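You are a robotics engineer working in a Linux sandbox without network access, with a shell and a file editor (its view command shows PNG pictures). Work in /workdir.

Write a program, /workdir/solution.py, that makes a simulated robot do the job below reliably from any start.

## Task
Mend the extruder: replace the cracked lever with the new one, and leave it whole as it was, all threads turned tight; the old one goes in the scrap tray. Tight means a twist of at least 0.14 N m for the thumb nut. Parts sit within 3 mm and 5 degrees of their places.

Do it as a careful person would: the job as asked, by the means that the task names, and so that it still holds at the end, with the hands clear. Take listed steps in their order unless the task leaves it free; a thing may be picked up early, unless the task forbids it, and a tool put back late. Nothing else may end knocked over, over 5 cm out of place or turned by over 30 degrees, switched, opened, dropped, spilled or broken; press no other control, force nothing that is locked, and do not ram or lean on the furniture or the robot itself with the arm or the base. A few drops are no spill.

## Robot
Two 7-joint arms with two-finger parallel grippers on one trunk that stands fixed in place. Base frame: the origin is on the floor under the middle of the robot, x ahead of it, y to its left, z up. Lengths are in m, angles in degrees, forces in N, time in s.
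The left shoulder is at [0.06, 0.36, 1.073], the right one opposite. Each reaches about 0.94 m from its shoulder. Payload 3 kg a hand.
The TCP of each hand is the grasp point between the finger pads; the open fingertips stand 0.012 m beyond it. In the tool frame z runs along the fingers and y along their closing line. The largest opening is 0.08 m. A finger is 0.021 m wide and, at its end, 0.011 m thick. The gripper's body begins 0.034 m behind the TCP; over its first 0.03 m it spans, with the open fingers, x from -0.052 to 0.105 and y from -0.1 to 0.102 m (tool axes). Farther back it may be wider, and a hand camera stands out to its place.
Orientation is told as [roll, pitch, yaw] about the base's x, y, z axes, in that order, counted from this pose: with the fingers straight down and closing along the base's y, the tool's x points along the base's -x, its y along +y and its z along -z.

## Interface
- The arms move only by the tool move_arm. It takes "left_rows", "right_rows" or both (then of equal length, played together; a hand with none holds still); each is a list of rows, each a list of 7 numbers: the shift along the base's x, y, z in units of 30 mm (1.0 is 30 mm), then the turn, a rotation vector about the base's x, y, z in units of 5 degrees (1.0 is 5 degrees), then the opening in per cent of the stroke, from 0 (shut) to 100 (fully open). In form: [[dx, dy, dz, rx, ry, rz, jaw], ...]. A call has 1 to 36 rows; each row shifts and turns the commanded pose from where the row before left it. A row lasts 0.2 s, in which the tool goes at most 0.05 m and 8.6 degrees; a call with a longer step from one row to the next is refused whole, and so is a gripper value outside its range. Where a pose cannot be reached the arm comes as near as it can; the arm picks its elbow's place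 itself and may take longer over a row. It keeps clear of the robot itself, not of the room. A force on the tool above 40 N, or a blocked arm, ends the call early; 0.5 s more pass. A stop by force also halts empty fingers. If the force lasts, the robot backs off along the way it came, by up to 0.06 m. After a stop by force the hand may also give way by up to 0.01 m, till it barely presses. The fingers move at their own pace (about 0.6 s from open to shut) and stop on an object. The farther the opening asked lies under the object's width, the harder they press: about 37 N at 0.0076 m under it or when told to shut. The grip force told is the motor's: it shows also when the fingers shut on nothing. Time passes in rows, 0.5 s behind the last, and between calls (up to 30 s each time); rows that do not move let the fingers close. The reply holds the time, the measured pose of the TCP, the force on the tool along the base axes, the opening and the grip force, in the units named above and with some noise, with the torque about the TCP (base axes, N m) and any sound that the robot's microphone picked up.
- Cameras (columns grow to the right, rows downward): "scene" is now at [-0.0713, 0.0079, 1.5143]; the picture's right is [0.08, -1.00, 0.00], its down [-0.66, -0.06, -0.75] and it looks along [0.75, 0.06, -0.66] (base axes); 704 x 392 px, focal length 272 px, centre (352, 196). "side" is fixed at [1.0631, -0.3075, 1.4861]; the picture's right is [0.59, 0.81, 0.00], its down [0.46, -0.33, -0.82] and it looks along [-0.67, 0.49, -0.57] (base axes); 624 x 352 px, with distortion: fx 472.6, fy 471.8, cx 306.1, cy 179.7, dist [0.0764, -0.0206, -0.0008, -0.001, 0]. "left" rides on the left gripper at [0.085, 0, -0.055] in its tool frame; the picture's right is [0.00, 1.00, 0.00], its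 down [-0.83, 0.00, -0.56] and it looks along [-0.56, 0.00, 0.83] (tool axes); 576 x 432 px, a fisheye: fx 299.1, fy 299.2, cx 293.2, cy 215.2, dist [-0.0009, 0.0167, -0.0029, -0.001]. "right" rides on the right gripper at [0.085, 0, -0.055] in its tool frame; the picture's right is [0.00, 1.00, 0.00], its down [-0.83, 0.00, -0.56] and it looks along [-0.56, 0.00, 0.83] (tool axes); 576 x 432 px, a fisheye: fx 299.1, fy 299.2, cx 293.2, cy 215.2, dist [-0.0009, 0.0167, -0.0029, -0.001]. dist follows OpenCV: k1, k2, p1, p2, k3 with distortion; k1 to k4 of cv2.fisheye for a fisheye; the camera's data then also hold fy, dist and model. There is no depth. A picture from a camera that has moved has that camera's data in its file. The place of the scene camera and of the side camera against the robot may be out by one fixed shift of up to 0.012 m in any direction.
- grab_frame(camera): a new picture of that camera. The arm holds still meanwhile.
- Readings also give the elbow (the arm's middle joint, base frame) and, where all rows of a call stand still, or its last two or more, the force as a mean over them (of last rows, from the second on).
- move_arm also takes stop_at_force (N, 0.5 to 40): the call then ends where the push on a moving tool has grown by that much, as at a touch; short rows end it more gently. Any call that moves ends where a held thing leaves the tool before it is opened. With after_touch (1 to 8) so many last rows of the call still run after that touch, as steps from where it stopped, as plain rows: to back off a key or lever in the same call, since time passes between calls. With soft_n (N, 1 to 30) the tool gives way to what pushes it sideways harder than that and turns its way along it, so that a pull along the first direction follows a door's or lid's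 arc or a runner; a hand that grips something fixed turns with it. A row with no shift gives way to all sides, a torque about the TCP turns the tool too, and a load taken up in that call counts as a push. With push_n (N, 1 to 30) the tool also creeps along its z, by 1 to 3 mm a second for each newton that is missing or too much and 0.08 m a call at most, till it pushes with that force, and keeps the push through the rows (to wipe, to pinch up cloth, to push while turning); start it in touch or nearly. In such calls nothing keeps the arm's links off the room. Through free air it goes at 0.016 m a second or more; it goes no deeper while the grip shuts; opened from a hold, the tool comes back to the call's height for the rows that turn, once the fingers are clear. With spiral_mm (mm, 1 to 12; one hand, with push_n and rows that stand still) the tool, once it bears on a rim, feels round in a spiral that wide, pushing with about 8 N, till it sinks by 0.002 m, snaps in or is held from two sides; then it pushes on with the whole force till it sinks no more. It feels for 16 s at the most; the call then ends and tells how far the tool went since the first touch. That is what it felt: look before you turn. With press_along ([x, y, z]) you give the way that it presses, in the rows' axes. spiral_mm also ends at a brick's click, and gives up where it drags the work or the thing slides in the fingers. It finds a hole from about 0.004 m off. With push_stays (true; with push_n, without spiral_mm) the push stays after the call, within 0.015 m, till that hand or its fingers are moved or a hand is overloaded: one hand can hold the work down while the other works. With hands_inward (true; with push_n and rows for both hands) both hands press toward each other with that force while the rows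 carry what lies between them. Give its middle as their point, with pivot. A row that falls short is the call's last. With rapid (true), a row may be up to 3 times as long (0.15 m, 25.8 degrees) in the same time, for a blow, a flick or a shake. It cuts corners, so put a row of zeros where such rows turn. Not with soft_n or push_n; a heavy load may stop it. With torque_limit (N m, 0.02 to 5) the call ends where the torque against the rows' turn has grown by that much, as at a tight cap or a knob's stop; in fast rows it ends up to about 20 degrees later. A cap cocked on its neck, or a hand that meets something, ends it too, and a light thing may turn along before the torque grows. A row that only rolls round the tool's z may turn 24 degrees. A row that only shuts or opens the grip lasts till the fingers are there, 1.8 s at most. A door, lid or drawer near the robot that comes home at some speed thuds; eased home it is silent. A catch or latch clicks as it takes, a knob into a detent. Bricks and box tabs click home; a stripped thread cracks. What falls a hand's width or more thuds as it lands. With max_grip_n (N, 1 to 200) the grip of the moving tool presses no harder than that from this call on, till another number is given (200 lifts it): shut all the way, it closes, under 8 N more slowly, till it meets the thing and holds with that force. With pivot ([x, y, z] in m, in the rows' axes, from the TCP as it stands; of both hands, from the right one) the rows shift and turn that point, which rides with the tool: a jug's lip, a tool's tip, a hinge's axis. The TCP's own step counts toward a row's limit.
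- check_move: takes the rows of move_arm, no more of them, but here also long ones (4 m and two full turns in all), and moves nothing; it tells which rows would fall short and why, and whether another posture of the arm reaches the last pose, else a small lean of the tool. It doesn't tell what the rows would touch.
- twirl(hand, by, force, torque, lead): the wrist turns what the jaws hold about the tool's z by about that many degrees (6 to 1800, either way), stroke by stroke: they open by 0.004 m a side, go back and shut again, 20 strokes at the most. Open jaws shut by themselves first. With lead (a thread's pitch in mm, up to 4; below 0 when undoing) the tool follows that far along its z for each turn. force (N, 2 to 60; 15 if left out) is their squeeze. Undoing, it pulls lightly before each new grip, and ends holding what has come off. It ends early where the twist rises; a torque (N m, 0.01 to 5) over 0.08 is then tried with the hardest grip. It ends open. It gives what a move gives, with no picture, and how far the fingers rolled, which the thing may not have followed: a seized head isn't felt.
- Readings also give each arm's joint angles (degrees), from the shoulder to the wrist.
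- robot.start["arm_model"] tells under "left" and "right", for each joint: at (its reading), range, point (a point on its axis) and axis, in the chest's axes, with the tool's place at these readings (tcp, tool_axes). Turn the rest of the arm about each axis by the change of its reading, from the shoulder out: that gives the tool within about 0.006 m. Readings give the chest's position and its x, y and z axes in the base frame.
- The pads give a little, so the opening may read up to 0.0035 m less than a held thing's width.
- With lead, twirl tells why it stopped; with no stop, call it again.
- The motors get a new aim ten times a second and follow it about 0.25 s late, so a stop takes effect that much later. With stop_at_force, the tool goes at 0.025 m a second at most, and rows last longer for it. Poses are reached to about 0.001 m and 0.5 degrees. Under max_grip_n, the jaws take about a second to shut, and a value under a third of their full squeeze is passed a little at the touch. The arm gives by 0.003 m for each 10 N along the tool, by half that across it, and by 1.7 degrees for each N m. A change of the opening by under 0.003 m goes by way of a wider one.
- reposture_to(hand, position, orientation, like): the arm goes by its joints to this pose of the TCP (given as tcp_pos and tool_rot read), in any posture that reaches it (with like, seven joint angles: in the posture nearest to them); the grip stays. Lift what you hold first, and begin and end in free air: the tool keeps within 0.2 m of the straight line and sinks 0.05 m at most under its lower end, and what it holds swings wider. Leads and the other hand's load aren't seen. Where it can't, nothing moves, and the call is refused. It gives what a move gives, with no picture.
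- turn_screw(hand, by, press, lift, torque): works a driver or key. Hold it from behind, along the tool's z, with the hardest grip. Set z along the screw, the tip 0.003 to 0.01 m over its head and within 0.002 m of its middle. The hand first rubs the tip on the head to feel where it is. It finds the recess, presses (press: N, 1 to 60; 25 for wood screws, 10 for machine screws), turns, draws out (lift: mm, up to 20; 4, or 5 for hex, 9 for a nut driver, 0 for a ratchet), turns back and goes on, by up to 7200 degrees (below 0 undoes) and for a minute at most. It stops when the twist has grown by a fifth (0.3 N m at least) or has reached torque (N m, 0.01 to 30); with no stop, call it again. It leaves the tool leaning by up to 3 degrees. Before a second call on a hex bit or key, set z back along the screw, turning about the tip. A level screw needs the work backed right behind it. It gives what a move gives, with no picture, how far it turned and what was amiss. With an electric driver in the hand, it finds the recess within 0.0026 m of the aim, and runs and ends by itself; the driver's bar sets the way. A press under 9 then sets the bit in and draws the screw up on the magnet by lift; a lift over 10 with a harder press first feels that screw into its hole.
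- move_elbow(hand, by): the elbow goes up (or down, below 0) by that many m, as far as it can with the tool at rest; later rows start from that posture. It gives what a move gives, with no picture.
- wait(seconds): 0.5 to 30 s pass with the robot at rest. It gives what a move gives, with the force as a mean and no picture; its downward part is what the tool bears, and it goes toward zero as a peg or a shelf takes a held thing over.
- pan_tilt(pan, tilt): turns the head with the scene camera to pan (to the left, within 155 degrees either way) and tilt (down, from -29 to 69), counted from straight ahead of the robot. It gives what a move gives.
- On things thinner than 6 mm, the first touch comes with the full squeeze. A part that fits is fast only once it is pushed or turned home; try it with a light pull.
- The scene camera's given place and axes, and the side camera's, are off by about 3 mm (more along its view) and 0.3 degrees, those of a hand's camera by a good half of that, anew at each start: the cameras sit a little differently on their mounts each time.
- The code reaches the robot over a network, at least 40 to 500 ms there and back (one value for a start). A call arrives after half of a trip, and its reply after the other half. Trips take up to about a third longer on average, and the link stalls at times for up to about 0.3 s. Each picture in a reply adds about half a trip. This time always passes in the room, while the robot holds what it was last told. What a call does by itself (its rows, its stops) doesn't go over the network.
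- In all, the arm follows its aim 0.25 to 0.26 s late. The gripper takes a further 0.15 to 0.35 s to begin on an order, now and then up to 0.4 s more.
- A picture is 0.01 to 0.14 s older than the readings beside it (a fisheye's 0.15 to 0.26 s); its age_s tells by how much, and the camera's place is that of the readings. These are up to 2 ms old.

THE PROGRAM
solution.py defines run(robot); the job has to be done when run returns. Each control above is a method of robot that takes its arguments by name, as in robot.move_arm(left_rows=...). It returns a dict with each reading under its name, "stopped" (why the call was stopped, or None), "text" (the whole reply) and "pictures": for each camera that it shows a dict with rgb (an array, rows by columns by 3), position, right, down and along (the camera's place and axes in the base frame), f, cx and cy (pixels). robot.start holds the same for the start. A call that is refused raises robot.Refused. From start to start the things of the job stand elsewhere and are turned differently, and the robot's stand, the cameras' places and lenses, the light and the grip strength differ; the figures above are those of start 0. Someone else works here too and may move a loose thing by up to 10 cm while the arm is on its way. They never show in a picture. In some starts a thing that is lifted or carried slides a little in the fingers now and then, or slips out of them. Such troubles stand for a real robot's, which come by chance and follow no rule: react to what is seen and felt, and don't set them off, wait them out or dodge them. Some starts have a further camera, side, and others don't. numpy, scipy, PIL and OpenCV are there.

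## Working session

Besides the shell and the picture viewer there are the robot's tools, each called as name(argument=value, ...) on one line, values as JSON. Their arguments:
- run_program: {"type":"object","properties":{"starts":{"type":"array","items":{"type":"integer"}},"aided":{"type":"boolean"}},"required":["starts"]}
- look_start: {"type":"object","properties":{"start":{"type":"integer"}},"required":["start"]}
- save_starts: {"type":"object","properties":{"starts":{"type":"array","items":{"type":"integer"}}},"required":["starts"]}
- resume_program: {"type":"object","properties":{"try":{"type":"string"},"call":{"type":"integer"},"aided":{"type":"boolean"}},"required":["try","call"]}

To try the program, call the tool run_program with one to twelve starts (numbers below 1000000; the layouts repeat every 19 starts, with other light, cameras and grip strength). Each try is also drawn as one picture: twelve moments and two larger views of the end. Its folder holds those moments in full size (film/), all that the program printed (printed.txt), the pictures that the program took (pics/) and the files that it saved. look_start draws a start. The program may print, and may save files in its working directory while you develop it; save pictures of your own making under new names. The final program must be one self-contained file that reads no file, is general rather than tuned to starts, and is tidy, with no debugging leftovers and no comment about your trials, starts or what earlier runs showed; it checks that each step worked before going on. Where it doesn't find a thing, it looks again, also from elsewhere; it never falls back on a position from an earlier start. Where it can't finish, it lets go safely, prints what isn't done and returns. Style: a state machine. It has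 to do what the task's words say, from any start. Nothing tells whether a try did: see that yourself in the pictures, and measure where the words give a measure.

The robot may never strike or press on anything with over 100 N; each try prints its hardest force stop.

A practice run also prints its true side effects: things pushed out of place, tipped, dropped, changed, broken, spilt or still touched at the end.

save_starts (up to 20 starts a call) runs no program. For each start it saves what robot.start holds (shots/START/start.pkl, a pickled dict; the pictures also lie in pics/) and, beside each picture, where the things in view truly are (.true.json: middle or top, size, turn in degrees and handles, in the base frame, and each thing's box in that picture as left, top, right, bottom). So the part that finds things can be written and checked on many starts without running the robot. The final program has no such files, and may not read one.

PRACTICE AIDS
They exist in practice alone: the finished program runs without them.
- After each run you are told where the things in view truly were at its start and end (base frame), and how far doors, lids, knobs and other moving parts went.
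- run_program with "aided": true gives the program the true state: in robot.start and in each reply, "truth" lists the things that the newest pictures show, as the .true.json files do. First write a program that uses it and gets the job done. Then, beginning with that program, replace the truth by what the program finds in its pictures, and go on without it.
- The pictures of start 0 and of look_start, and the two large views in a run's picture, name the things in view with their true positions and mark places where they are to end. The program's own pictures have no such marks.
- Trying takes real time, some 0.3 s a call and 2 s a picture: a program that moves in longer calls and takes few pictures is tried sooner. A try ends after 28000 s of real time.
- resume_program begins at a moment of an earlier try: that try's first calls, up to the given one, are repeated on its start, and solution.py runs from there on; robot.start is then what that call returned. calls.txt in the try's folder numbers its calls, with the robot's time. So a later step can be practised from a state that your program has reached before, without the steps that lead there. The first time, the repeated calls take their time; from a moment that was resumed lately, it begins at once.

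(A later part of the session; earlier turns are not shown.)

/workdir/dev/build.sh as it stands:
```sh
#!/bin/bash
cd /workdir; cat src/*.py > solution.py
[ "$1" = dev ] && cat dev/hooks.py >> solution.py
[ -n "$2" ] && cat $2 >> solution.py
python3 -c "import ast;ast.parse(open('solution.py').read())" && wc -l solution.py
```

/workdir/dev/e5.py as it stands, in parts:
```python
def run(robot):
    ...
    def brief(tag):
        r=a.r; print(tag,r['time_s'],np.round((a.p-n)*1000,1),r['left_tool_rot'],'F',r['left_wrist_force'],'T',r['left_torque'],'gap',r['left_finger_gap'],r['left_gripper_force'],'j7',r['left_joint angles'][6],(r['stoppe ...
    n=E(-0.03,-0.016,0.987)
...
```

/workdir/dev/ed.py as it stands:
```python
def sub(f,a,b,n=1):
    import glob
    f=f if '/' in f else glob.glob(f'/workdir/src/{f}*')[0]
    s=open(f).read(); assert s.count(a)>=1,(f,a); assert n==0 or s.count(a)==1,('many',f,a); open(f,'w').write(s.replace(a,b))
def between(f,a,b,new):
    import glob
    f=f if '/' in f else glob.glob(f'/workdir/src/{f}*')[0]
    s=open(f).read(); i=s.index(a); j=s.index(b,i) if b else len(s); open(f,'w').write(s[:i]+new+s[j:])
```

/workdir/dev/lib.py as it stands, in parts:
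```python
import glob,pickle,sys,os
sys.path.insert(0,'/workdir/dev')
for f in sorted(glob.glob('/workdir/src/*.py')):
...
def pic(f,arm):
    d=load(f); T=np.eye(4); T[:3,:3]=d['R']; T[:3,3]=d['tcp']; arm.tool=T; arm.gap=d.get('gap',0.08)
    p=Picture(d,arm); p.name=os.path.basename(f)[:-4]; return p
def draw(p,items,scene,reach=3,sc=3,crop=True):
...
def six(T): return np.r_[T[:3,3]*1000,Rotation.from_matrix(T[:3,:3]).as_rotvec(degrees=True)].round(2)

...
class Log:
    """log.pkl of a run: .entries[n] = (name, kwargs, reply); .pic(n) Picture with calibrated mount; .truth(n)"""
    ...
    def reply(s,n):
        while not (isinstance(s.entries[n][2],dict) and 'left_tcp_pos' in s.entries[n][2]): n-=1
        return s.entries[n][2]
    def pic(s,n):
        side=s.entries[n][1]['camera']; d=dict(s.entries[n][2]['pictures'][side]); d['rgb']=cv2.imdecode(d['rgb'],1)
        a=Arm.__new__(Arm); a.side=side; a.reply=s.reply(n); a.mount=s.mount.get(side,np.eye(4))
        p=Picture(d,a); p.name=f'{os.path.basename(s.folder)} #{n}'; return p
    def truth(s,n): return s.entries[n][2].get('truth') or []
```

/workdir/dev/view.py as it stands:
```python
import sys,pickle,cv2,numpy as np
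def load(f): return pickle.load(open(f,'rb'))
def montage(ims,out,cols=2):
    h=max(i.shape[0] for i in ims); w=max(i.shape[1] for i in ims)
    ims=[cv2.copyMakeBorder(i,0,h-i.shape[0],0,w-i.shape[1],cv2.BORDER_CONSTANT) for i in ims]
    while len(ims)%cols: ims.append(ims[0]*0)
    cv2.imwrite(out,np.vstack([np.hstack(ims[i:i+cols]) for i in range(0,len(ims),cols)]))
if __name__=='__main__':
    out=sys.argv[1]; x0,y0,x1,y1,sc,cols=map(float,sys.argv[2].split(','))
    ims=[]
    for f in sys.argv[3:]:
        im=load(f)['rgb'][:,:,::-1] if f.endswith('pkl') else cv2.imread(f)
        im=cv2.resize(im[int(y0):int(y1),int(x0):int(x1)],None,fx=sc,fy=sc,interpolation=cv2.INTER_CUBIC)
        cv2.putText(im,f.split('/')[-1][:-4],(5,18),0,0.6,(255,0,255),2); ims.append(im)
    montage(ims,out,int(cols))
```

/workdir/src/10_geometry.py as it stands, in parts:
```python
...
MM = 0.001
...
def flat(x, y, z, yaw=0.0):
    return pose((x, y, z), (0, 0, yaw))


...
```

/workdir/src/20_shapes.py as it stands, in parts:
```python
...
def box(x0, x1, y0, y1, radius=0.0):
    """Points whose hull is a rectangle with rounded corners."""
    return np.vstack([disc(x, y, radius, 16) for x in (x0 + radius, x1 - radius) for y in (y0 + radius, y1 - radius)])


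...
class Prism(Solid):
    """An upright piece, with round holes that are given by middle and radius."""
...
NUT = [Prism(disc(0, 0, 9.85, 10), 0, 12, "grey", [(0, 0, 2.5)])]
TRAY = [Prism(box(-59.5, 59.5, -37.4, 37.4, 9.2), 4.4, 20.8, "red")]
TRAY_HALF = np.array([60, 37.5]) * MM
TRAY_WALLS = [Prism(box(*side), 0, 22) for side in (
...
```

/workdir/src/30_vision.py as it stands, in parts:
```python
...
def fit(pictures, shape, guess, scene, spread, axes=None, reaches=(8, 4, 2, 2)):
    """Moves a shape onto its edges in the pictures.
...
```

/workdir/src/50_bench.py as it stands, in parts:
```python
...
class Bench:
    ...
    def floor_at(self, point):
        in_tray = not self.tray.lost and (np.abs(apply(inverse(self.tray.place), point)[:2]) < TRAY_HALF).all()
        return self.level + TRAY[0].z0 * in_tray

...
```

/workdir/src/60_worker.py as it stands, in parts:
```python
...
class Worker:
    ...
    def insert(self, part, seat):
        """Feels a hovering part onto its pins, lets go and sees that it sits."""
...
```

```bash
cd /workdir && for s in 3 7 15; do echo "== $s"; awk '/^Put the cracked/{f=1} f' runs/012_start$s/printed.txt | grep -v "^#.*\(go<\|look<\)" | cut -c1-220 | sed -n '1,32p'; done
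```

```text
== 3
Put the cracked lever in the scrap tray
   plan direct cracked lever 0.1s cost 0.4 left grip [72.5  0.  13. ] lean [ 0. -0.  0.] yaw 0 -> uv [125.58  58.98   6.84] 35
   fit recognise<sight<take yellow q 0.75 at [591.83  -8.85 960.39] yaw -135.0 lean 0.1 moved [-0.95 -0.66  0.08  0.06 -0.05  0.03]
#163 264.1 L shift<align<take n2 d[-0.78 -0.13  0.  ] r0 | [568.7 -34.4 967. ] [-0.1, 0.0, -134.8] F[0.2, 0.1, -0.1] T0.01 g21.5/0 j3 28 j7 -88
#164 265.3 L shift<set_fingers<take n1 d[0. 0. 0.] r0 | [568.6 -34.3 966.9] [0.3, -0.3, -135.0] F[0.46, -1.01, -0.07] T-0.12 g9.6/38 j3 28 j7 -88
#165 267.3 L shift<take<carry_out n7 d[ 0.  0. 20.] r0 | [568.8 -34.  986.7] [0.1, -0.1, -135.1] F[0.5, 0.1, -0.5] T-0.01 g9.6/38 j3 29 j7 -89
   plan direct cracked lever 0.0s cost 0.3 left grip [72.49  0.   12.65] lean [ 0. -0.  0.] yaw 0 -> uv [125.58  58.98   6.84] 35
      TRUE cracked lever ((0.549, -0.119, 0.942), -100.0, 0)
   fit check_hold<hover<scrap_old_lever yellow q 0.80 at [ 548.77 -118.41  943.16] yaw -99.8 lean 0.4 moved [-0.01  0.11 -0.32  0.02  0.74  0.08]
   fit check_hold<hover<scrap_old_lever yellow q 0.80 at [ 548.79 -118.3   943.26] yaw -99.8 lean 0.9 moved [ 0.05  0.1  -0.08  0.05  1.31  0.1 ]
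   fit recognise<sight<scrap_old_lever red q 0.49 at [ 551.83 -117.98  909.4 ] yaw 79.9 lean 0.2 moved [ 1.35  1.83  0.04 -0.   -0.01 -0.35]
   fit recognise<sight<scrap_old_lever red q 0.49 at [ 552.19 -117.89  908.55] yaw 79.9 lean 0.0 moved [-0.   -0.01  0.02 -0.01 -0.   -0.  ]
   fit recognise<sight<scrap_old_lever red q 0.06 at [ 551.07 -111.36  908.5 ] yaw 63.6 lean 0.0 moved [ 0.24  0.26  0.01 -0.01  0.01  2.46]
      TRUE cracked lever ((0.479, -0.086, 1.092), -90.0, 0)
      TRUE cracked lever ((0.479, -0.125, 1.028), -90.0, 0)
   fit recognise<sight<hunt red q 0.63 at [ 552.84 -117.34  909.02] yaw 80.1 lean 0.1 moved [ 1.21  1.81  0.26 -0.01 -0.14  0.5 ]
   plan direct cracked lever 0.0s cost 0.3 left grip [72.48 -0.11 12.34] lean [ 0.02 -0.74  0.  ] yaw 0 -> uv [122.15  58.9    6.5 ] 35
      TRUE cracked lever ((0.552, -0.115, 0.941), -100.0, 0)
   fit check_hold<hover<scrap_old_lever yellow q 0.79 at [ 551.36 -114.71  942.47] yaw -99.9 lean 0.3 moved [ 0.   -0.09  0.06  0.    0.24 -0.05]
   fit check_hold<hover<scrap_old_lever yellow q 0.81 at [ 551.37 -114.7   942.38] yaw -99.9 lean 0.5 moved [-0.   -0.08  0.27  0.    0.45 -0.06]
   fit recognise<sight<scrap_old_lever red q 0.57 at [ 551.65 -118.17  909.04] yaw 79.9 lean 0.2 moved [-1.19 -0.83  0.03  0.   -0.02 -0.18]
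   fit recognise<sight<scrap_old_lever red q 0.57 at [ 551.84 -118.18  908.57] yaw 79.9 lean 0.0 moved [-0.01  0.01  0.03  0.03 -0.02 -0.  ]
   fit recognise<sight<scrap_old_lever red q 0.06 at [ 550.27 -112.22  908.51] yaw 62.7 lean 0.0 moved [ 0.2   0.67  0.03 -0.01  0.01  2.23]
      TRUE cracked lever ((0.482, -0.083, 1.095), -90.0, 0)
      TRUE cracked lever ((0.479, -0.127, 1.027), -90.0, 0)
   fit recognise<sight<hunt red q 0.61 at [ 552.64 -117.5   909.01] yaw 80.5 lean 0.1 moved [ 1.29  2.27  0.25 -0.02 -0.12  0.87]
   plan direct cracked lever 0.0s cost 0.3 left grip [72.48 -0.02 12.4 ] lean [ 0.02 -0.98  0.  ] yaw 0 -> uv [122.42  58.87   6.5 ] 36
      TRUE cracked lever ((0.552, -0.116, 0.942), -99.0, 1)
   fit check_hold<hover<scrap_old_lever yellow q 0.80 at [ 551.47 -114.96  942.56] yaw -99.4 lean 0.0 moved [ 0.53 -0.15  0.13  0.02  0.1  -0.01]
   fit check_hold<hover<scrap_old_lever yellow q 0.80 at [ 551.48 -114.95  942.49] yaw -99.4 lean 0.1 moved [ 0.53 -0.15  0.27  0.03  0.22 -0.01]
   fit recognise<sight<scrap_old_lever red q 0.57 at [ 551.69 -117.87  909.04] yaw 79.9 lean 0.1 moved [-0.95 -0.37  0.03  0.04 -0.02 -0.62]
   fit recognise<sight<scrap_old_lever red q 0.57 at [ 551.9  -117.87  908.55] yaw 79.9 lean 0.0 moved [-0.02  0.01  0.02  0.03 -0.02  0.02]
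== 7
Put the cracked lever in the scrap tray
   plan direct cracked lever 0.1s cost 0.2 left grip [72.5  0.  13. ] lean [ 0. -0.  0.] yaw 0 -> uv [128.97  13.12   6.69] -54
   fit recognise<sight<take yellow q 0.76 at [626.9   97.15 960.25] yaw -135.0 lean 0.1 moved [-0.63 -0.63  0.07  0.05 -0.04 -0.07]
#162 255.5 L shift<align<take n2 d[-0.14  2.49  0.  ] r0 | [605.   72.1 968.1] [-0.1, 0.0, -134.8] F[0.7, 0.6, -0.2] T0.0 g21.8/0 j3 32 j7 -98
#163 256.4 L shift<align<take n2 d[-0.94 -0.81  0.  ] r0 | [603.7  71.6 968.1] [-0.1, 0.0, -134.8] F[-0.8, 0.9, 0.3] T-0.03 g21.8/0 j3 32 j7 -98
#164 257.6 L shift<set_fingers<take n1 d[0. 0. 0.] r0 | [603.8  71.6 968.2] [0.0, 0.1, -135.3] F[0.15, -0.35, 0.17] T0.02 g9.7/40 j3 32 j7 -98
#165 259.6 L shift<take<carry_out n7 d[ 0.  0. 20.] r0 | [603.8  71.3 987.9] [-0.1, 0.0, -135.3] F[-0.4, -0.1, -0.4] T0.03 g9.7/40 j3 33 j7 -99
   plan direct cracked lever 0.0s cost 0.1 left grip [72.54  0.   13.89] lean [ 0. -0.  0.] yaw 0 -> uv [128.97  13.12   6.69] -54
      TRUE cracked lever ((0.548, 0.017, 0.942), 170.0, 0)
   fit check_hold<hover<scrap_old_lever yellow q 0.76 at [548.27  17.8  942.77] yaw 170.5 lean 0.7 moved [-0.43  0.16 -0.39  0.    0.42  0.1 ]
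   fit check_hold<hover<scrap_old_lever yellow q 0.76 at [548.42  17.77 943.12] yaw 170.5 lean 1.0 moved [-0.32  0.14 -0.58 -0.02  0.7   0.12]
   fit recognise<sight<scrap_old_lever red q 0.57 at [546.72  16.03 909.09] yaw 171.1 lean 0.1 moved [ 0.32 -0.56  0.02 -0.02 -0.02  0.12]
   fit recognise<sight<scrap_old_lever red q 0.56 at [546.72  15.78 908.44] yaw 171.2 lean 0.0 moved [-0.01  0.01  0.03 -0.01  0.01  0.  ]
   fit recognise<sight<scrap_old_lever red q 0.27 at [547.27  17.85 908.51] yaw -6.0 lean 0.0 moved [-0.43  0.52  0.09  0.01 -0.02 -2.98]
      TRUE cracked lever ((0.566, 0.094, 1.094), -170.0, 0)
      TRUE cracked lever ((0.527, 0.085, 1.026), -170.0, 0)
   fit recognise<sight<hunt red q 0.65 at [548.01  16.05 908.84] yaw -8.4 lean 0.2 moved [ 1.39 -0.03  0.29 -0.15  0.05  0.  ]
   plan direct cracked lever 0.0s cost 0.1 left grip [72.11 -0.16 13.49] lean [ 0.01 -0.42  0.  ] yaw 0 -> uv [128.21  14.62   6.45] -53
      TRUE cracked lever ((0.551, 0.018, 0.942), 172.0, 1)
   fit check_hold<hover<scrap_old_lever yellow q 0.78 at [550.87  18.31 942.89] yaw 171.9 lean 0.3 moved [ 0.26 -0.21 -0.16  0.    0.23 -0.1 ]
   fit check_hold<hover<scrap_old_lever yellow q 0.77 at [550.92  18.3  942.99] yaw 171.9 lean 0.3 moved [ 0.3  -0.21 -0.2   0.02  0.33 -0.09]
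   fit recognise<sight<scrap_old_lever red q 0.56 at [546.85  16.05 908.87] yaw -8.9 lean 0.2 moved [-1.15  0.    0.03 -0.01 -0.02 -0.48]
   fit recognise<sight<scrap_old_lever red q 0.54 at [546.82  15.81 908.44] yaw 171.1 lean 0.0 moved [-0.    0.    0.03 -0.02 -0.    0.01]
   fit recognise<sight<scrap_old_lever red q 0.55 at [547.48  20.06 908.44] yaw -8.7 lean 0.0 moved [-0.48  1.88  0.02  0.01  0.02 -5.  ]
      TRUE cracked lever ((0.571, 0.092, 1.092), -170.0, 0)
      TRUE cracked lever ((0.525, 0.085, 1.025), -170.0, 0)
   fit recognise<sight<hunt red q 0.60 at [548.09  15.91 908.76] yaw -8.3 lean 0.1 moved [ 2.02 -0.19  0.24 -0.13  0.03  0.03]
   plan direct cracked lever 0.0s cost 0.1 left grip [72.37  0.05 13.33] lean [ 0.01 -0.66  0.  ] yaw 0 -> uv [128.25  14.78   6.37] -53
      TRUE cracked lever ((0.552, 0.016, 0.94), 171.0, 1)
   fit check_hold<hover<scrap_old_lever yellow q 0.76 at [552.22  15.98 940.88] yaw 171.5 lean 0.2 moved [ 0.07 -0.07  0.15  0.    0.06  0.01]
   fit check_hold<hover<scrap_old_lever yellow q 0.76 at [552.23  15.98 940.85] yaw 171.5 lean 0.2 moved [ 0.07 -0.07  0.22 -0.01  0.13  0.01]
   fit recognise<sight<scrap_old_lever red q 0.61 at [546.51  16.13 908.78] yaw -8.9 lean 0.1 moved [-1.58  0.22  0.02 -0.01  0.02 -0.57]
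== 15
Put the cracked lever in the scrap tray
   plan direct cracked lever 0.1s cost 0.6 left grip [72.5  0.  13. ] lean [ 0. -0.  0.] yaw 0 -> uv [ 85.33 112.49   6.51] 133
   fit recognise<sight<take yellow q 0.75 at [626.85  97.03 960.14] yaw -135.0 lean 0.0 moved [-0.67 -0.59  0.15  0.02 -0.02 -0.07]
#173 265.9 L shift<align<take n2 d[ 1.03 -0.14  0.  ] r0 | [604.1  71.2 966. ] [-0.2, 0.0, -135.2] F[0.0, 0.1, 0.4] T0.01 g21.5/0 j3 27 j7 -100
#174 267.1 L shift<set_fingers<take n1 d[0. 0. 0.] r0 | [604.1  71.2 966. ] [-0.2, 0.0, -135.2] F[0.14, -0.14, 0.07] T0.02 g9.8/38 j3 27 j7 -100
#175 269.0 L shift<take<carry_out n7 d[ 0.  0. 20.] r0 | [604.1  70.4 986.9] [-0.2, 0.0, -135.2] F[-0.8, 0.3, -0.4] T0.01 g9.8/39 j3 27 j7 -100
   plan direct cracked lever 0.0s cost 0.5 left grip [72.42  0.   11.88] lean [ 0. -0.  0.] yaw 0 -> uv [ 85.33 112.49   6.51] 133
      TRUE cracked lever ((0.648, -0.021, 0.941), -2.0, 0)
   fit check_hold<hover<scrap_old_lever yellow q 0.74 at [647.45 -21.78 941.87] yaw -1.8 lean 0.5 moved [ 0.5  -0.25 -0.35 -0.02  0.5  -0.08]
   fit check_hold<hover<scrap_old_lever yellow q 0.74 at [647.39 -21.77 942.  ] yaw -1.8 lean 0.8 moved [ 0.53 -0.23 -0.33 -0.08  0.75 -0.12]
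   fit recognise<sight<scrap_old_lever red q 0.55 at [651.13 -18.7  908.73] yaw 178.6 lean 0.0 moved [-0.74  0.28  0.02 -0.01 -0.01  0.37]
   fit recognise<sight<scrap_old_lever red q 0.55 at [651.1  -18.87 908.33] yaw -1.4 lean 0.0 moved [ 0.45 -1.99  0.03 -0.01 -0.02 -2.55]
   fit recognise<sight<scrap_old_lever red q 0.57 at [651.19 -14.87 908.27] yaw 178.2 lean 0.0 moved [0.93 1.94 0.03 0.02 0.02 4.77]
      TRUE cracked lever ((0.596, -0.077, 1.096), -20.0, 0)
      TRUE cracked lever ((0.611, -0.075, 1.025), -40.0, 0)
   fit recognise<sight<hunt red q 0.59 at [651.86 -15.09 908.38] yaw -2.0 lean 0.1 moved [ 0.02  1.83  0.16  0.03 -0.09 -0.97]
   plan direct cracked lever 0.0s cost 0.5 left grip [72.92  0.25 11.53] lean [-0.02 -0.5   0.  ] yaw -0 -> uv [ 82.59 109.72   6.18] 133
      TRUE cracked lever ((0.649, -0.017, 0.941), -2.0, 0)
   fit check_hold<hover<scrap_old_lever yellow q 0.76 at [648.57 -17.78 941.71] yaw -1.9 lean 0.2 moved [ 0.2   0.06 -0.   -0.03  0.03 -0.01]
   fit check_hold<hover<scrap_old_lever yellow q 0.76 at [648.58 -17.77 941.64] yaw -1.9 lean 0.3 moved [ 0.19  0.06  0.12 -0.08  0.11 -0.  ]
   fit recognise<sight<scrap_old_lever red q 0.57 at [650.97 -15.14 908.39] yaw -1.8 lean 0.1 moved [-0.89 -0.05  0.02  0.02  0.06  0.19]
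   fit recognise<sight<scrap_old_lever red q 0.57 at [650.95 -15.09 908.23] yaw -1.7 lean 0.1 moved [ 0.   -0.02  0.02  0.02  0.05  0.01]
   fit recognise<sight<scrap_old_lever red q 0.22 at [650.66 -17.05 908.27] yaw 175.6 lean 0.0 moved [-0.24  0.44  0.06  0.   -0.01  2.71]
      TRUE cracked lever ((0.594, -0.071, 1.094), -20.0, 0)
      TRUE cracked lever ((0.612, -0.075, 1.028), -40.0, 0)
   fit recognise<sight<hunt red q 0.59 at [651.68 -15.1  908.37] yaw -2.0 lean 0.1 moved [-0.29  1.75  0.16  0.03 -0.1  -0.91]
   plan direct cracked lever 0.0s cost 0.5 left grip [73.12  0.19 11.53] lean [-0.05 -0.53  0.  ] yaw -0 -> uv [ 82.72 109.6    6.18] 133
      TRUE cracked lever ((0.652, -0.015, 0.941), -2.0, 1)
   fit check_hold<hover<scrap_old_lever yellow q 0.79 at [651.97 -15.86 941.76] yaw -1.9 lean 0.2 moved [-0.29  0.05 -0.01 -0.03  0.2   0.05]
   fit check_hold<hover<scrap_old_lever yellow q 0.78 at [651.95 -15.85 941.77] yaw -1.8 lean 0.3 moved [-0.28  0.06  0.07 -0.06  0.35  0.04]
   fit recognise<sight<scrap_old_lever red q 0.50 at [650.96 -15.06 908.4 ] yaw -1.8 lean 0.1 moved [-0.72  0.04  0.02  0.01  0.01  0.15]
   fit recognise<sight<scrap_old_lever red q 0.27 at [649.82 -17.04 908.34] yaw 1.2 lean 0.0 moved [-0.01  0.06  0.08 -0.01  0.03 -0.03]
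```

```bash
cd /workdir && cat > /tmp/a.py <<'EOF'
import sys; sys.path.insert(0,'/workdir/dev')
from lib import *
ims=[]
for s in (3,7,15):
    L=Log(f'012_start{s}'); print([t for t in L.truth(4) if 'tray' in t['name']][-1])
    t=[t for n in L.frames for t in L.truth(n) if 'tray' in t['name'] and 'centre' in t][0]
    T=flat(*t['centre'][:2],0.9,t['yaw'])
    n=[n for n in L.frames if n>165 and L.reply(n)['left_finger_gap']<0.0102][0]
    p=L.pic(n); T,q=fit([p],TRAY,T,[],(3,3,.3,.3,.3,3)); print(n,q,six(T))
    ims.append(draw(p,[(TRAY,T)],[(TRAY,T)],reach=6,sc=2))
montage(ims,'v/a.png',3)
EOF
python3 /tmp/a.py; awk '/^Put the cracked/{f=1} f' runs/012_start15/printed.txt | grep -B6 -A1 "does not come to rest" | cut -c1-250 | head -40
```

```text
{'name': 'scrap tray', 'centre': [0.55, -0.119, 0.911], 'size': [0.12, 0.075, 0.022], 'yaw': 80.0, 'tilt': 0, 'foot_top_z': [0.9, 0.922]}
170 0.9514372776709992 [ 550.08 -118.14  900.59    0.11   -0.09   79.97]
{'name': 'scrap tray', 'centre': [0.547, 0.018, 0.911], 'size': [0.12, 0.075, 0.022], 'yaw': -9.0, 'tilt': 0, 'foot_top_z': [0.9, 0.922]}
170 0.9285337072118517 [546.8   17.76 900.51   0.    -0.13  -8.77]
{'name': 'scrap tray', 'centre': [0.652, -0.017, 0.911], 'size': [0.12, 0.075, 0.022], 'yaw': -2.0, 'tilt': 0, 'foot_top_z': [0.9, 0.922]}
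180 0.927216743025773 [651.39 -17.05 900.16   0.03   0.22  -1.6 ]
#353  L look<check_hold<hover
   fit check_hold<hover<scrap_old_lever yellow q 0.79 at [649.16 -17.7  940.76] yaw -2.7 lean 0.2 moved [-0.    0.08  0.02 -0.   -0.03 -0.02]
   fit check_hold<hover<scrap_old_lever yellow q 0.79 at [649.15 -17.7  940.72] yaw -2.7 lean 0.2 moved [-0.01  0.09  0.1  -0.01  0.02 -0.02]
   fit recognise<sight<scrap_old_lever red q 0.58 at [650.88 -15.29 908.47] yaw -1.8 lean 0.1 moved [-0.67  0.44  0.02  0.02  0.04  0.98]
#354 469.0 L put<scrap_old_lever<run n8 d[ -0.3    0.84 -29.53] r1 | [684.8 -16.  918.3] [0.1, 4.5, -1.8] F[0.9, -0.7, -0.2] T0.0 g9.8/38 j3 10 j7 32 STOP stopped in row 8 (left hand): the force on the tool changed by as much as was asked; the comman
      TRUE cracked lever ((0.65, -0.017, 0.911), -2.0, 1)
Setback (put the cracked lever in the scrap tray): the cracked lever does not come to rest there
Recover
--
      TRUE cracked lever ((0.649, -0.019, 0.941), -2.0, 1)
   fit check_hold<hover<scrap_old_lever yellow q 0.79 at [648.94 -18.87 941.26] yaw -1.7 lean 0.1 moved [ 0.32  0.04 -0.08 -0.    0.07 -0.02]
   fit check_hold<hover<scrap_old_lever yellow q 0.79 at [648.93 -18.87 941.38] yaw -1.7 lean 0.1 moved [ 0.34  0.04 -0.18 -0.01  0.08 -0.03]
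   fit recognise<sight<scrap_old_lever red q 0.58 at [650.74 -15.09 908.49] yaw -1.8 lean 0.1 moved [-0.14  0.2   0.02  0.02  0.03 -0.01]
#359 476.2 L put<scrap_old_lever<run n8 d[ -0.23   1.58 -29.93] r-0 | [684.9 -15.6 918. ] [-0.3, 4.6, -1.8] F[0.8, 0.5, 0.0] T-0.05 g9.8/38 j3 10 j7 31 STOP stopped in row 8 (left hand): the force on the tool changed by as much as was asked; the comm
      TRUE cracked lever ((0.65, -0.016, 0.911), -2.0, 1)
Setback (put the cracked lever in the scrap tray): the cracked lever does not come to rest there
Recover
--
   fit check_hold<hover<scrap_old_lever yellow q 0.79 at [648.87 -17.58 940.6 ] yaw -2.1 lean 0.4 moved [-0.09 -0.12  0.   -0.   -0.01 -0.02]
   fit check_hold<hover<scrap_old_lever yellow q 0.78 at [648.88 -17.58 940.67] yaw -2.1 lean 0.5 moved [-0.07 -0.12 -0.16 -0.   -0.16 -0.03]
   fit recognise<sight<scrap_old_lever red q 0.58 at [650.72 -15.21 908.51] yaw -1.8 lean 0.1 moved [-0.02 -0.13  0.02  0.02  0.03  0.05]
#364 482.9 L put<scrap_old_lever<run n8 d[ -0.12   0.51 -29.52] r0 | [683.4 -16.  917.7] [-0.3, 4.8, -1.8] F[-0.8, 0.8, 0.7] T0.0 g9.8/38 j3 10 j7 31
#365 484.0 L shift<put<scrap_old_lever n9 d[  0.   0. -10.] r0 | [683.2 -16.  917.6] [-0.2, 4.8, -1.8] F[0.1, -0.1, -0.3] T-0.01 g9.8/38 j3 10 j7 31 STOP stopped in row 3 (left hand): the force on the tool changed by as much as was asked; the command
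      TRUE cracked lever ((0.648, -0.017, 0.911), -2.0, 1)
Setback (put the cracked lever in the scrap tray): the cracked lever does not come to rest there
Recover
--
   fit check_hold<hover<scrap_old_lever yellow q 0.78 at [650.9  -25.32 942.04] yaw 9.4 lean 0.2 moved [-0.24 -0.26 -0.2   0.02 -0.13  0.01]
   fit recognise<sight<scrap_old_lever red q 0.30 at [650.12 -16.43 908.62] yaw -3.8 lean 0.1 moved [-1.82 -0.86  0.11  0.06 -0.02 -1.1 ]
   fit recognise<sight<scrap_old_lever red q 0.59 at [650.06 -18.4  908.23] yaw -1.6 lean 0.0 moved [-0.01 -0.01  0.02  0.02 -0.01 -0.02]
   fit recognise<sight<scrap_old_lever red q 0.28 at [649.82 -16.49 908.32] yaw 176.0 lean 0.0 moved [0.54 0.65 0.07 0.04 0.   1.19]
#485 614.4 L put<scrap_old_lever<run n8 d[ -2.72  -1.91 -30.87] r1 | [685.2 -18.7 919.7] [0.1, 14.3, 10.2] F[-0.6, 0.6, 0.5] T0.03 g9.8/38 j3 8 j7 39 STOP stopped in row 8 (left hand): the force on the tool changed by as much as was asked; the comman
      TRUE cracked lever ((0.65, -0.027, 0.911), 10.0, 1)
Setback (put the cracked lever in the scrap tray): the cracked lever does not come to rest there
Recover
--
      TRUE cracked lever ((0.649, -0.027, 0.941), 10.0, 2)
   fit check_hold<hover<scrap_old_lever yellow q 0.79 at [649.4  -27.53 942.27] yaw 10.2 lean 0.2 moved [ 0.34  0.11 -0.01 -0.01  0.01  0.09]
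   fit check_hold<hover<scrap_old_lever yellow q 0.79 at [649.4  -27.52 942.24] yaw 10.2 lean 0.3 moved [ 0.35  0.11 -0.01 -0.03 -0.04  0.09]
   fit recognise<sight<scrap_old_lever red q 0.58 at [650.13 -18.07 908.27] yaw -1.6 lean 0.1 moved [ 0.07  0.33  0.03  0.03 -0.02 -0.  ]
```

View /workdir/v/a.png

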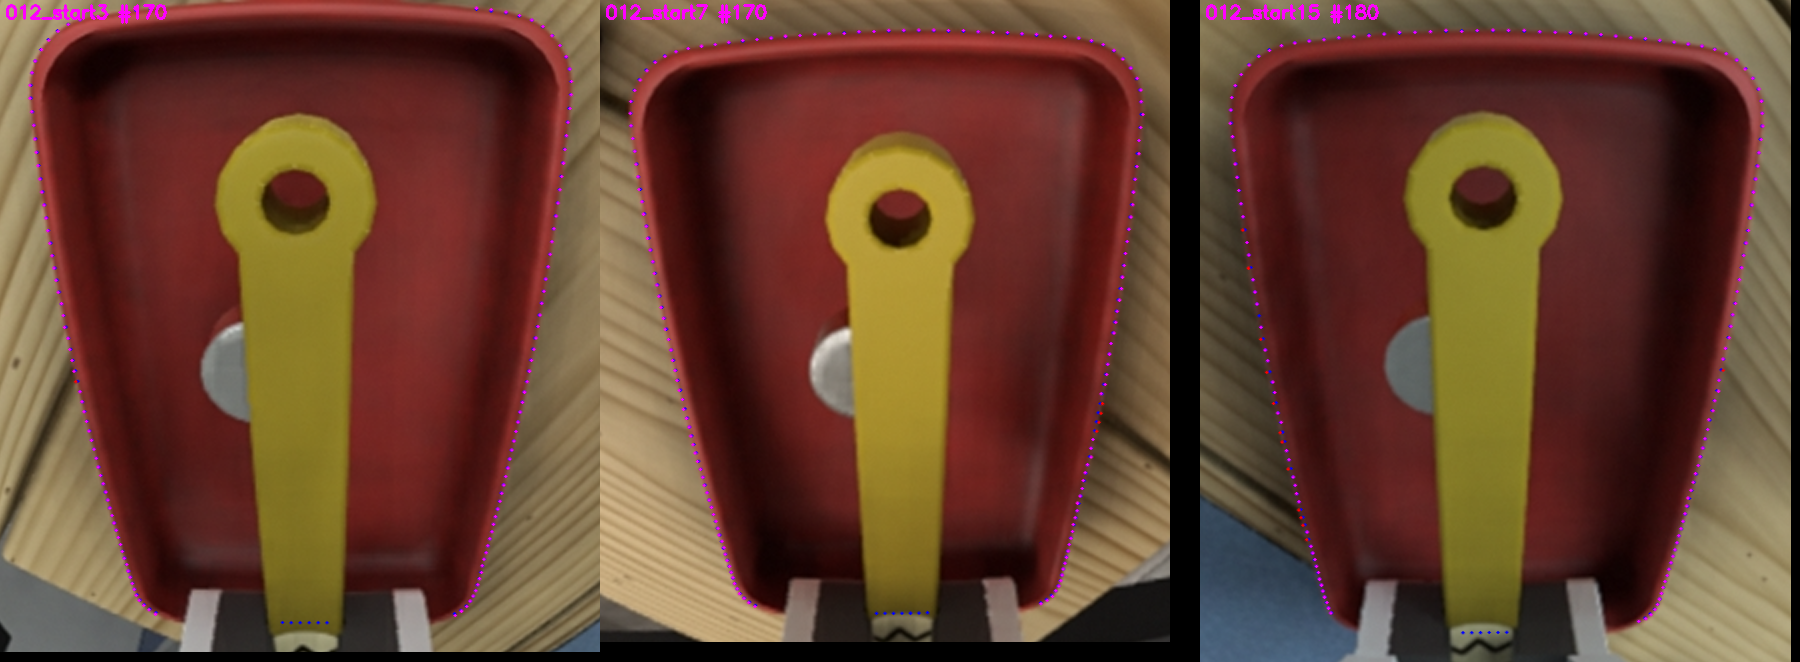

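```bash
cd /workdir && python3 - <<'EOF'
exec(open('dev/ed.py').read())
sub('20','''TRAY = [Prism(box(-59.5, 59.5, -37.4, 37.4, 9.2), 4.4, 20.8, "red")]
TRAY_HALF = np.array([60, 37.5]) * MM''','''TRAY = [Prism(box(-59.5, 59.5, -37.4, 37.4, 9.2), 4.4, 20.8, "red"), Prism(box(-50, 50, -28, 28), 0, 4)]
TRAY_HALF, TRAY_FLOOR = np.array([60, 37.5]) * MM, 4 * MM''')
sub('50','TRAY[0].z0','TRAY_FLOOR',0)
sub('dev/hooks.py','> 950','> 800')
EOF
dev/build.sh dev
```

```text
1689 solution.py
```

run_program(starts=[0,1,2,4,6,8,9,10,11,12,13,17], aided=true)

```text
start 0: the program crashed; ended at 800 s after 598 calls; force stops 0; side effects: sf nut1 is still touched; picture: runs/013_start0/film.png
truly, at the start (base frame, m): new lever middle [0.526, -0.016, 0.906], turned -168.0 degrees; extruder cover middle [0.666, 0.083, 0.975], turned -135.0 degrees; thumb nut middle [0.676, 0.116, 0.979], turned -135.0 degrees; thumb nut middle [0.634, 0.074, 0.979], turned -135.0 degrees; cracked lever middle [0.663, 0.061, 0.96], turned -135.0 degrees; scrap tray top [0.617, -0.061, 0.904], turned -132.0 degrees; scrap tray middle [0.617, -0.061, 0.911], turned -132.0 degrees; cleaning cloth middle [0.796, -0.191, 0.901]; printed cube middle [0.831, -0.032, 0.91], turned 13.0 degrees
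truly, at the end (base frame, m): new lever middle [0.663, 0.062, 0.96], turned -135.0 degrees; extruder cover middle [0.665, 0.084, 0.975], turned -135.0 degrees; drive gear middle [0.663, 0.086, 0.96], turned -135.0 degrees; thumb nut middle [0.676, 0.116, 0.979], turned -67.0 degrees; thumb nut middle [0.634, 0.074, 0.979], turned 32.0 degrees; cracked lever middle [0.617, -0.058, 0.91], turned -132.0 degrees; scrap tray top [0.617, -0.061, 0.904], turned -132.0 degrees; scrap tray middle [0.617, -0.061, 0.911], turned -132.0 degrees; printed cube middle [0.831, -0.032, 0.91], turned 13.0 degrees; sanding block middle [0.898, -0.007, 0.915], turned -55.0 degrees; printed cube middle [0.873, -0.074, 0.91], turned 50.0 degrees; printed bracket middle [0.937, 0.06, 0.92], turned -61.0 degrees; cleaning cloth middle [0.796, -0.191, 0.901]; printed knob middle [0.937, -0.124, 0.913], turned 87.0 degrees; printed bracket middle [0.997, -0.028, 0.92], turned -24.0 degrees
truly, parts that move: glass cleaner bottle trigger turns from 0 (shut) to 20 (open) degrees: -0 at the start, -0 to -0 on the way, -0 at the end
0.3, 20.1] F[0.18, 0.14, 0.36] T-0.04 g19.5/37 j3 7 j7 48
#588 790.7 L twist<tighten<fit_nuts | [633.3  73.5 986.9] [-0.1, 0.3, 20.1] F[0.12, 0.17, 0.24] T0.24 g19.5/37 j3 7 j7 48
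#589 791.5 L roll<tighten<fit_nuts n1 d[0. 0. 0.] r-7 | [633.7  73.6 986.9] [-0.1, 0.3, 13.3] F[2.2, -3.2, -0.6] T0.03 g19.9/37 j3 8 j7 42
#590 792.5 L twist<tighten<fit_nuts | [633.7  73.6 986.9] [0.0, 0.3, 13.1] F[1.37, -0.43, 0.39] T-0.05 g19.9/37 j3 8 j7 42
#591 793.3 L roll<tighten<fit_nuts n1 d[0. 0. 0.] r-7 | [633.   73.5 986.9] [0.0, 0.2, 5.9] F[0.5, 1.6, 2.2] T0.17 g19.6/37 j3 9 j7 35
#592 794.4 L twist<tighten<fit_nuts | [633.   73.5 986.9] [0.0, 0.3, 5.6] F[-0.67, 1.47, 2.65] T-0.05 g19.5/37 j3 9 j7 34
#593 795.1 L roll<tighten<fit_nuts n1 d[0. 0. 0.] r-7 | [633.1  73.5 986.8] [0.0, 0.3, -0.8] F[1.5, -0.7, 1.2] T0.06 g19.1/38 j3 10 j7 28
#594 796.2 L twist<tighten<fit_nuts | [633.2  73.5 986.9] [0.0, 0.2, -1.0] F[0.66, -0.14, 2.53] T-0.12 g19.1/37 j3 10 j7 28
#595 797.0 L roll<tighten<fit_nuts n1 d[0. 0. 0.] r-7 | [632.9  73.6 986.8] [-0.3, 0.3, -7.6] F[-0.7, 1.0, 0.3] T0.35 g19.2/37 j3 11 j7 22
#596 798.1 L twist<tighten<fit_nuts | [632.9  73.7 986.8] [-0.3, 0.3, -7.9] F[-0.6, 0.2, 0.22] T0.36 g19.2/36 j3 11 j7 21
#597 799.2 L twist<tighten<fit_nuts | [632.9  73.6 986.8] [-0.2, 0.3, -8.0] F[-0.88, 0.72, 0.14] T0.09 g19.2/37 j3 11 j7 21
Traceback (most recent call last):
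  File "solution.py", line 1689, in run
    _run(_Proxy(robot))
    ~~~~^^^^^^^^^^^^^^^
  File "solution.py", line 1618, in run
    Job(robot).run()
    ~~~~~~~~~~~~~~^^
  File "solution.py", line 1414, in run
    following = getattr(self, state.name.lower())()
  File "solution.py", line 1491, in fit_nuts
    worker.tighten(nut)
    ~~~~~~~~~~~~~~^^^^^
  File "solution.py", line 1367, in tighten
    nut.tight = arm.twist(2) > WANTED_TWIST - 0.04 and arm.twist(5) > WANTED_TWIST
                                                       ~~~~~~~~~^^^
  File "solution.py", line 726, in twist
    self.reply = self.robot.wait(seconds=0.5)
                 ~~~~~~~~~~~~~~~^^^^^^^^^^^^^
  File "solution.py", line 1650, in call
    if r.get('time_s', 0) > 800: raise RuntimeError('practice time cap')
                                 ^^^^^^^^^^^^^^^^^^^^^^^^^^^^^^^^^^^^^^^
RuntimeError: practice time cap

start 1: the program ran to its end; ended at 787 s after 579 calls; force stops 0; side effects: none; picture: runs/013_start1/film.png
truly, at the start (base frame, m): new lever middle [0.549, -0.001, 0.906], turned -92.0 degrees; extruder cover middle [0.631, 0.048, 0.975], turned -135.0 degrees; drive gear middle [0.628, 0.051, 0.96], turned -135.0 degrees; thumb nut middle [0.641, 0.081, 0.979], turned -135.0 degrees; thumb nut middle [0.598, 0.038, 0.979], turned -135.0 degrees; cracked lever middle [0.627, 0.026, 0.96], turned -135.0 degrees; scrap tray top [0.669, -0.102, 0.904], turned -128.0 degrees; glass cleaner bottle trigger middle [0.843, -0.417, 1.08], turned to -0.0 degrees (shut 0.0, open 20.0); scrap tray middle [0.669, -0.102, 0.911], turned -128.0 degrees; cleaning cloth middle [0.76, -0.226, 0.901]; glass cleaner bottle middle [0.856, -0.389, 1.012], turned 65.0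 degrees
truly, at the end (base frame, m): new lever middle [0.628, 0.026, 0.96], turned -135.0 degrees; extruder cover middle [0.631, 0.048, 0.975], turned -135.0 degrees; drive gear middle [0.628, 0.051, 0.96], turned -135.0 degrees; thumb nut middle [0.641, 0.081, 0.979], turned -76.0 degrees; thumb nut middle [0.598, 0.038, 0.979], turned -81.0 degrees; cracked lever middle [0.668, -0.099, 0.91], turned -128.0 degrees; scrap tray top [0.668, -0.102, 0.904], turned -128.0 degrees
truly, parts that move: glass cleaner bottle trigger turns from 0 (shut) to 20 (open) degrees: -0 at the start, -0 to -0 on the way, -0 at the end
2 j3 12 j7 17
#561 758.9 L twist<tighten<fit_nuts | [598.9  38.1 986.8] [-0.2, 0.0, -16.9] F[0.44, -4.09, 0.18] T0.29 g19.3/42 j3 12 j7 17
#562 759.9 L twist<tighten<fit_nuts | [598.9  38.1 986.8] [-0.2, -0.1, -16.9] F[0.08, -3.77, -0.04] T0.14 g19.3/42 j3 12 j7 17
#563 761.0 L twist<tighten<fit_nuts | [598.9  38.1 986.8] [-0.2, -0.1, -17.0] F[0.55, -3.85, 0.16] T0.14 g19.3/42 j3 12 j7 17
#564 762.8 L shift<set_fingers<tighten n1 d[0. 0. 0.] r0 | [598.9  38.1 986.8] [-0.2, -0.1, -16.8] F[-0.38, -0.45, 0.09] T0.0 g25.4/0 j3 12 j7 17
#565 764.1 L shift<tighten<fit_nuts n4 d[ 0.  0. 28.] r0 | [ 598.7   39.  1014.4] [-0.2, -0.1, -17.3] F[0.6, 0.0, -0.4] T0.02 g25.4/0 j3 13 j7 16
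Inspect the work
#566 765.5 L go<rise<travel n1 d[ 0.    0.   10.71] r0 | [ 598.7   38.8 1025.4] [0.2, 0.0, -17.3] F[0.1, -0.3, -0.1] T-0.02 g80.1/0 j3 13 j7 16
#567 769.9 L go<travel<view n19 d[  40.43 -146.43   15.19] r-153 | [ 638.2 -107.3 1040.9] [-0.2, -0.1, -170.0] F[-0.2, -0.4, -0.2] T0.0 g80.1/0 j3 33 j7 -121
#569  L look<view<view_by_any_arm
      TRUE thumb nut ((0.598, 0.038, 0.979), -81.0, 0)
   fit recognise<sight<inspect red q 0.85 at [ 668.86 -102.27  910.82] yaw 51.9 lean 0.1 moved [ 0.18  0.15  0.23 -0.1   0.06 -0.21]
#570 772.8 L go<travel<view n1 d[ 1.02 -0.18 -0.08] r-0 | [ 639.3 -108.2 1040.9] [-0.2, -0.1, -170.3] F[0.1, -0.3, 0.0] T0.01 g80.1/0 j3 33 j7 -122
#572  L look<view<view_by_any_arm
   fit recognise<sight<inspect yellow q 0.71 at [668.53 -98.85 910.26] yaw -128.0 lean 0.1 moved [ 0.91  0.71 -0.02  0.01 -0.01  0.02]
#573 776.4 L go<travel<view n4 d[-25.69 146.37 -10.49] r20 | [ 612.7   36.9 1030.5] [0.3, 0.3, -150.0] F[0.9, -1.3, 0.5] T0.01 g80.1/0 j3 33 j7 -112
#575  L look<view<view_by_any_arm
#576 782.3 L go<travel<view n16 d[36.92  4.33 -0.39] r130 | [ 650.7   43.6 1030.4] [-0.2, -0.1, -19.9] F[-0.3, 0.5, 0.4] T0.01 g80.1/0 j3 14 j7 12
#578  L look<view<view_by_any_arm
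   fit confirm_seated<inspect<run green q 0.96 at [631.46  47.76 975.48] yaw -134.9 lean 0.3 moved [ 0.54 -0.31 -0.02 -0.23 -0.14  0.14]
   fit confirm_seated<inspect<run grey q 0.86 at [640.59  80.63 979.45] yaw -6.9 lean 0.5 moved [-0.24  0.03  0.34 -0.46  0.19  0.47]
   fit confirm_seated<inspect<run grey q 0.78 at [598.64  38.31 979.42] yaw -16.3 lean 0.5 moved [ 0.24  0.14  0.31 -0.11 -0.48  0.71]
Withdraw
#579 787.3 L go<park<withdraw n13 d[-260.77  356.71  222.7 ] r20 | [ 388.4  399.5 1252.8] [0.2, 0.0, 0.1] F[1.7, 0.3, 0.1] T-0.01 g80.1/0 j3 -4 j7 -4
Done
The extruder is mended.

start 2: the program crashed; ended at 801 s after 441 calls; force stops 1, the hardest at 40 N; side effects: sf nut0 is still touched; picture: runs/013_start2/film.png
truly, at the start (base frame, m): new lever middle [0.719, 0.044, 0.906], turned -66.0 degrees; extruder cover middle [0.631, -0.093, 0.975], turned -135.0 degrees; thumb nut middle [0.641, -0.061, 0.979], turned -135.0 degrees; thumb nut middle [0.598, -0.103, 0.979], turned -135.0 degrees; cracked lever middle [0.627, -0.115, 0.96], turned -135.0 degrees; scrap tray top [0.623, -0.218, 0.904], turned -169.0 degrees; scrap tray middle [0.623, -0.218, 0.911], turned -169.0 degrees; cleaning cloth middle [0.76, -0.367, 0.901]; printed cube middle [0.796, -0.208, 0.91], turned 13.0 degrees
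truly, at the end (base frame, m): new lever middle [0.628, -0.116, 0.96], turned -135.0 degrees; extruder cover middle [0.631, -0.094, 0.975], turned -135.0 degrees; drive gear middle [0.628, -0.09, 0.96], turned -135.0 degrees; thumb nut middle [0.641, -0.061, 0.979], turned -64.0 degrees; thumb nut middle [0.491, -0.203, 0.906], turned -161.0 degrees; cracked lever middle [0.621, -0.208, 0.91], turned -157.0 degrees; scrap tray top [0.623, -0.218, 0.904], turned -169.0 degrees; scrap tray middle [0.623, -0.218, 0.911], turned -169.0 degrees; printed cube middle [0.796, -0.208, 0.91], turned 13.0 degrees; sanding block middle [0.863, -0.184, 0.915], turned -55.0 degrees; printed bracket middle [0.902, -0.116, 0.92], turned -61.0 degrees; printed cube middle [0.838, -0.251, 0.91], turned 50.0 degrees; printed gear middle [0.951, -0.067, 0.904], turned -135.0 degrees; cleaning cloth middle [0.76, -0.367, 0.901]; printed bracket middle [0.962, -0.205, 0.92], turned -24.0 degrees; printed knob middle [0.902, -0.3, 0.913], turned 87.0 degrees
truly, parts that move: glass cleaner bottle trigger turns from 0 (shut) to 20 (open) degrees: -0 at the start, -0 to -0 on the way, -0 at the end
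 [0.0, 0.1, -179.6] F[-0.04, -0.15, 0.85] T0.1 g19.3/45 j3 48 j7 -137
#431 786.4 R twist<tighten<fit_nuts | [640.9 -60.7 986.8] [-0.1, 0.1, -179.6] F[-0.2, -0.17, 0.32] T0.21 g19.3/45 j3 48 j7 -137
#432 787.6 R roll<tighten<fit_nuts n1 d[ 0. -0.  0.] r-7 | [641.  -60.7 986.7] [0.0, 0.1, 173.9] F[-0.2, -1.7, 0.1] T0.24 g19.8/45 j3 46 j7 -131
#433 789.1 R twist<tighten<fit_nuts | [640.9 -60.7 986.7] [0.0, 0.1, 173.6] F[0.02, -0.57, 0.61] T0.24 g19.8/45 j3 46 j7 -131
#434 790.7 R twist<tighten<fit_nuts | [640.9 -60.7 986.7] [0.1, 0.1, 173.5] F[-0.08, -0.24, 0.32] T0.03 g19.8/45 j3 46 j7 -131
#435 792.1 R twist<tighten<fit_nuts | [640.9 -60.7 986.7] [0.0, 0.1, 173.5] F[0.13, -0.33, 0.08] T0.15 g19.8/45 j3 46 j7 -131
#436 793.6 R twist<tighten<fit_nuts | [640.9 -60.7 986.7] [0.0, 0.1, 173.5] F[0.11, -0.18, 0.5] T0.16 g19.8/46 j3 46 j7 -131
#437 795.1 R twist<tighten<fit_nuts | [640.9 -60.7 986.7] [0.0, 0.1, 173.5] F[-0.15, -0.14, 0.44] T0.09 g19.8/45 j3 46 j7 -131
#438 796.3 R roll<tighten<fit_nuts n1 d[ 0. -0.  0.] r-7 | [641.  -60.8 986.7] [0.0, 0.0, 166.6] F[0.1, 0.4, 1.0] T0.13 g19.8/45 j3 45 j7 -124
#439 797.7 R twist<tighten<fit_nuts | [641.  -60.8 986.7] [0.0, 0.1, 166.4] F[0.48, 0.16, 0.46] T-0.06 g19.8/45 j3 45 j7 -124
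#440 798.9 R roll<tighten<fit_nuts n1 d[0. 0. 0.] r-7 | [640.9 -60.8 986.7] [0.0, 0.1, 159.6] F[0.6, -0.1, -0.7] T0.02 g19.0/45 j3 44 j7 -118
Traceback (most recent call last):
  File "solution.py", line 1689, in run
    _run(_Proxy(robot))
    ~~~~^^^^^^^^^^^^^^^
  File "solution.py", line 1618, in run
    Job(robot).run()
    ~~~~~~~~~~~~~~^^
  File "solution.py", line 1414, in run
    following = getattr(self, state.name.lower())()
  File "solution.py", line 1491, in fit_nuts
    worker.tighten(nut)
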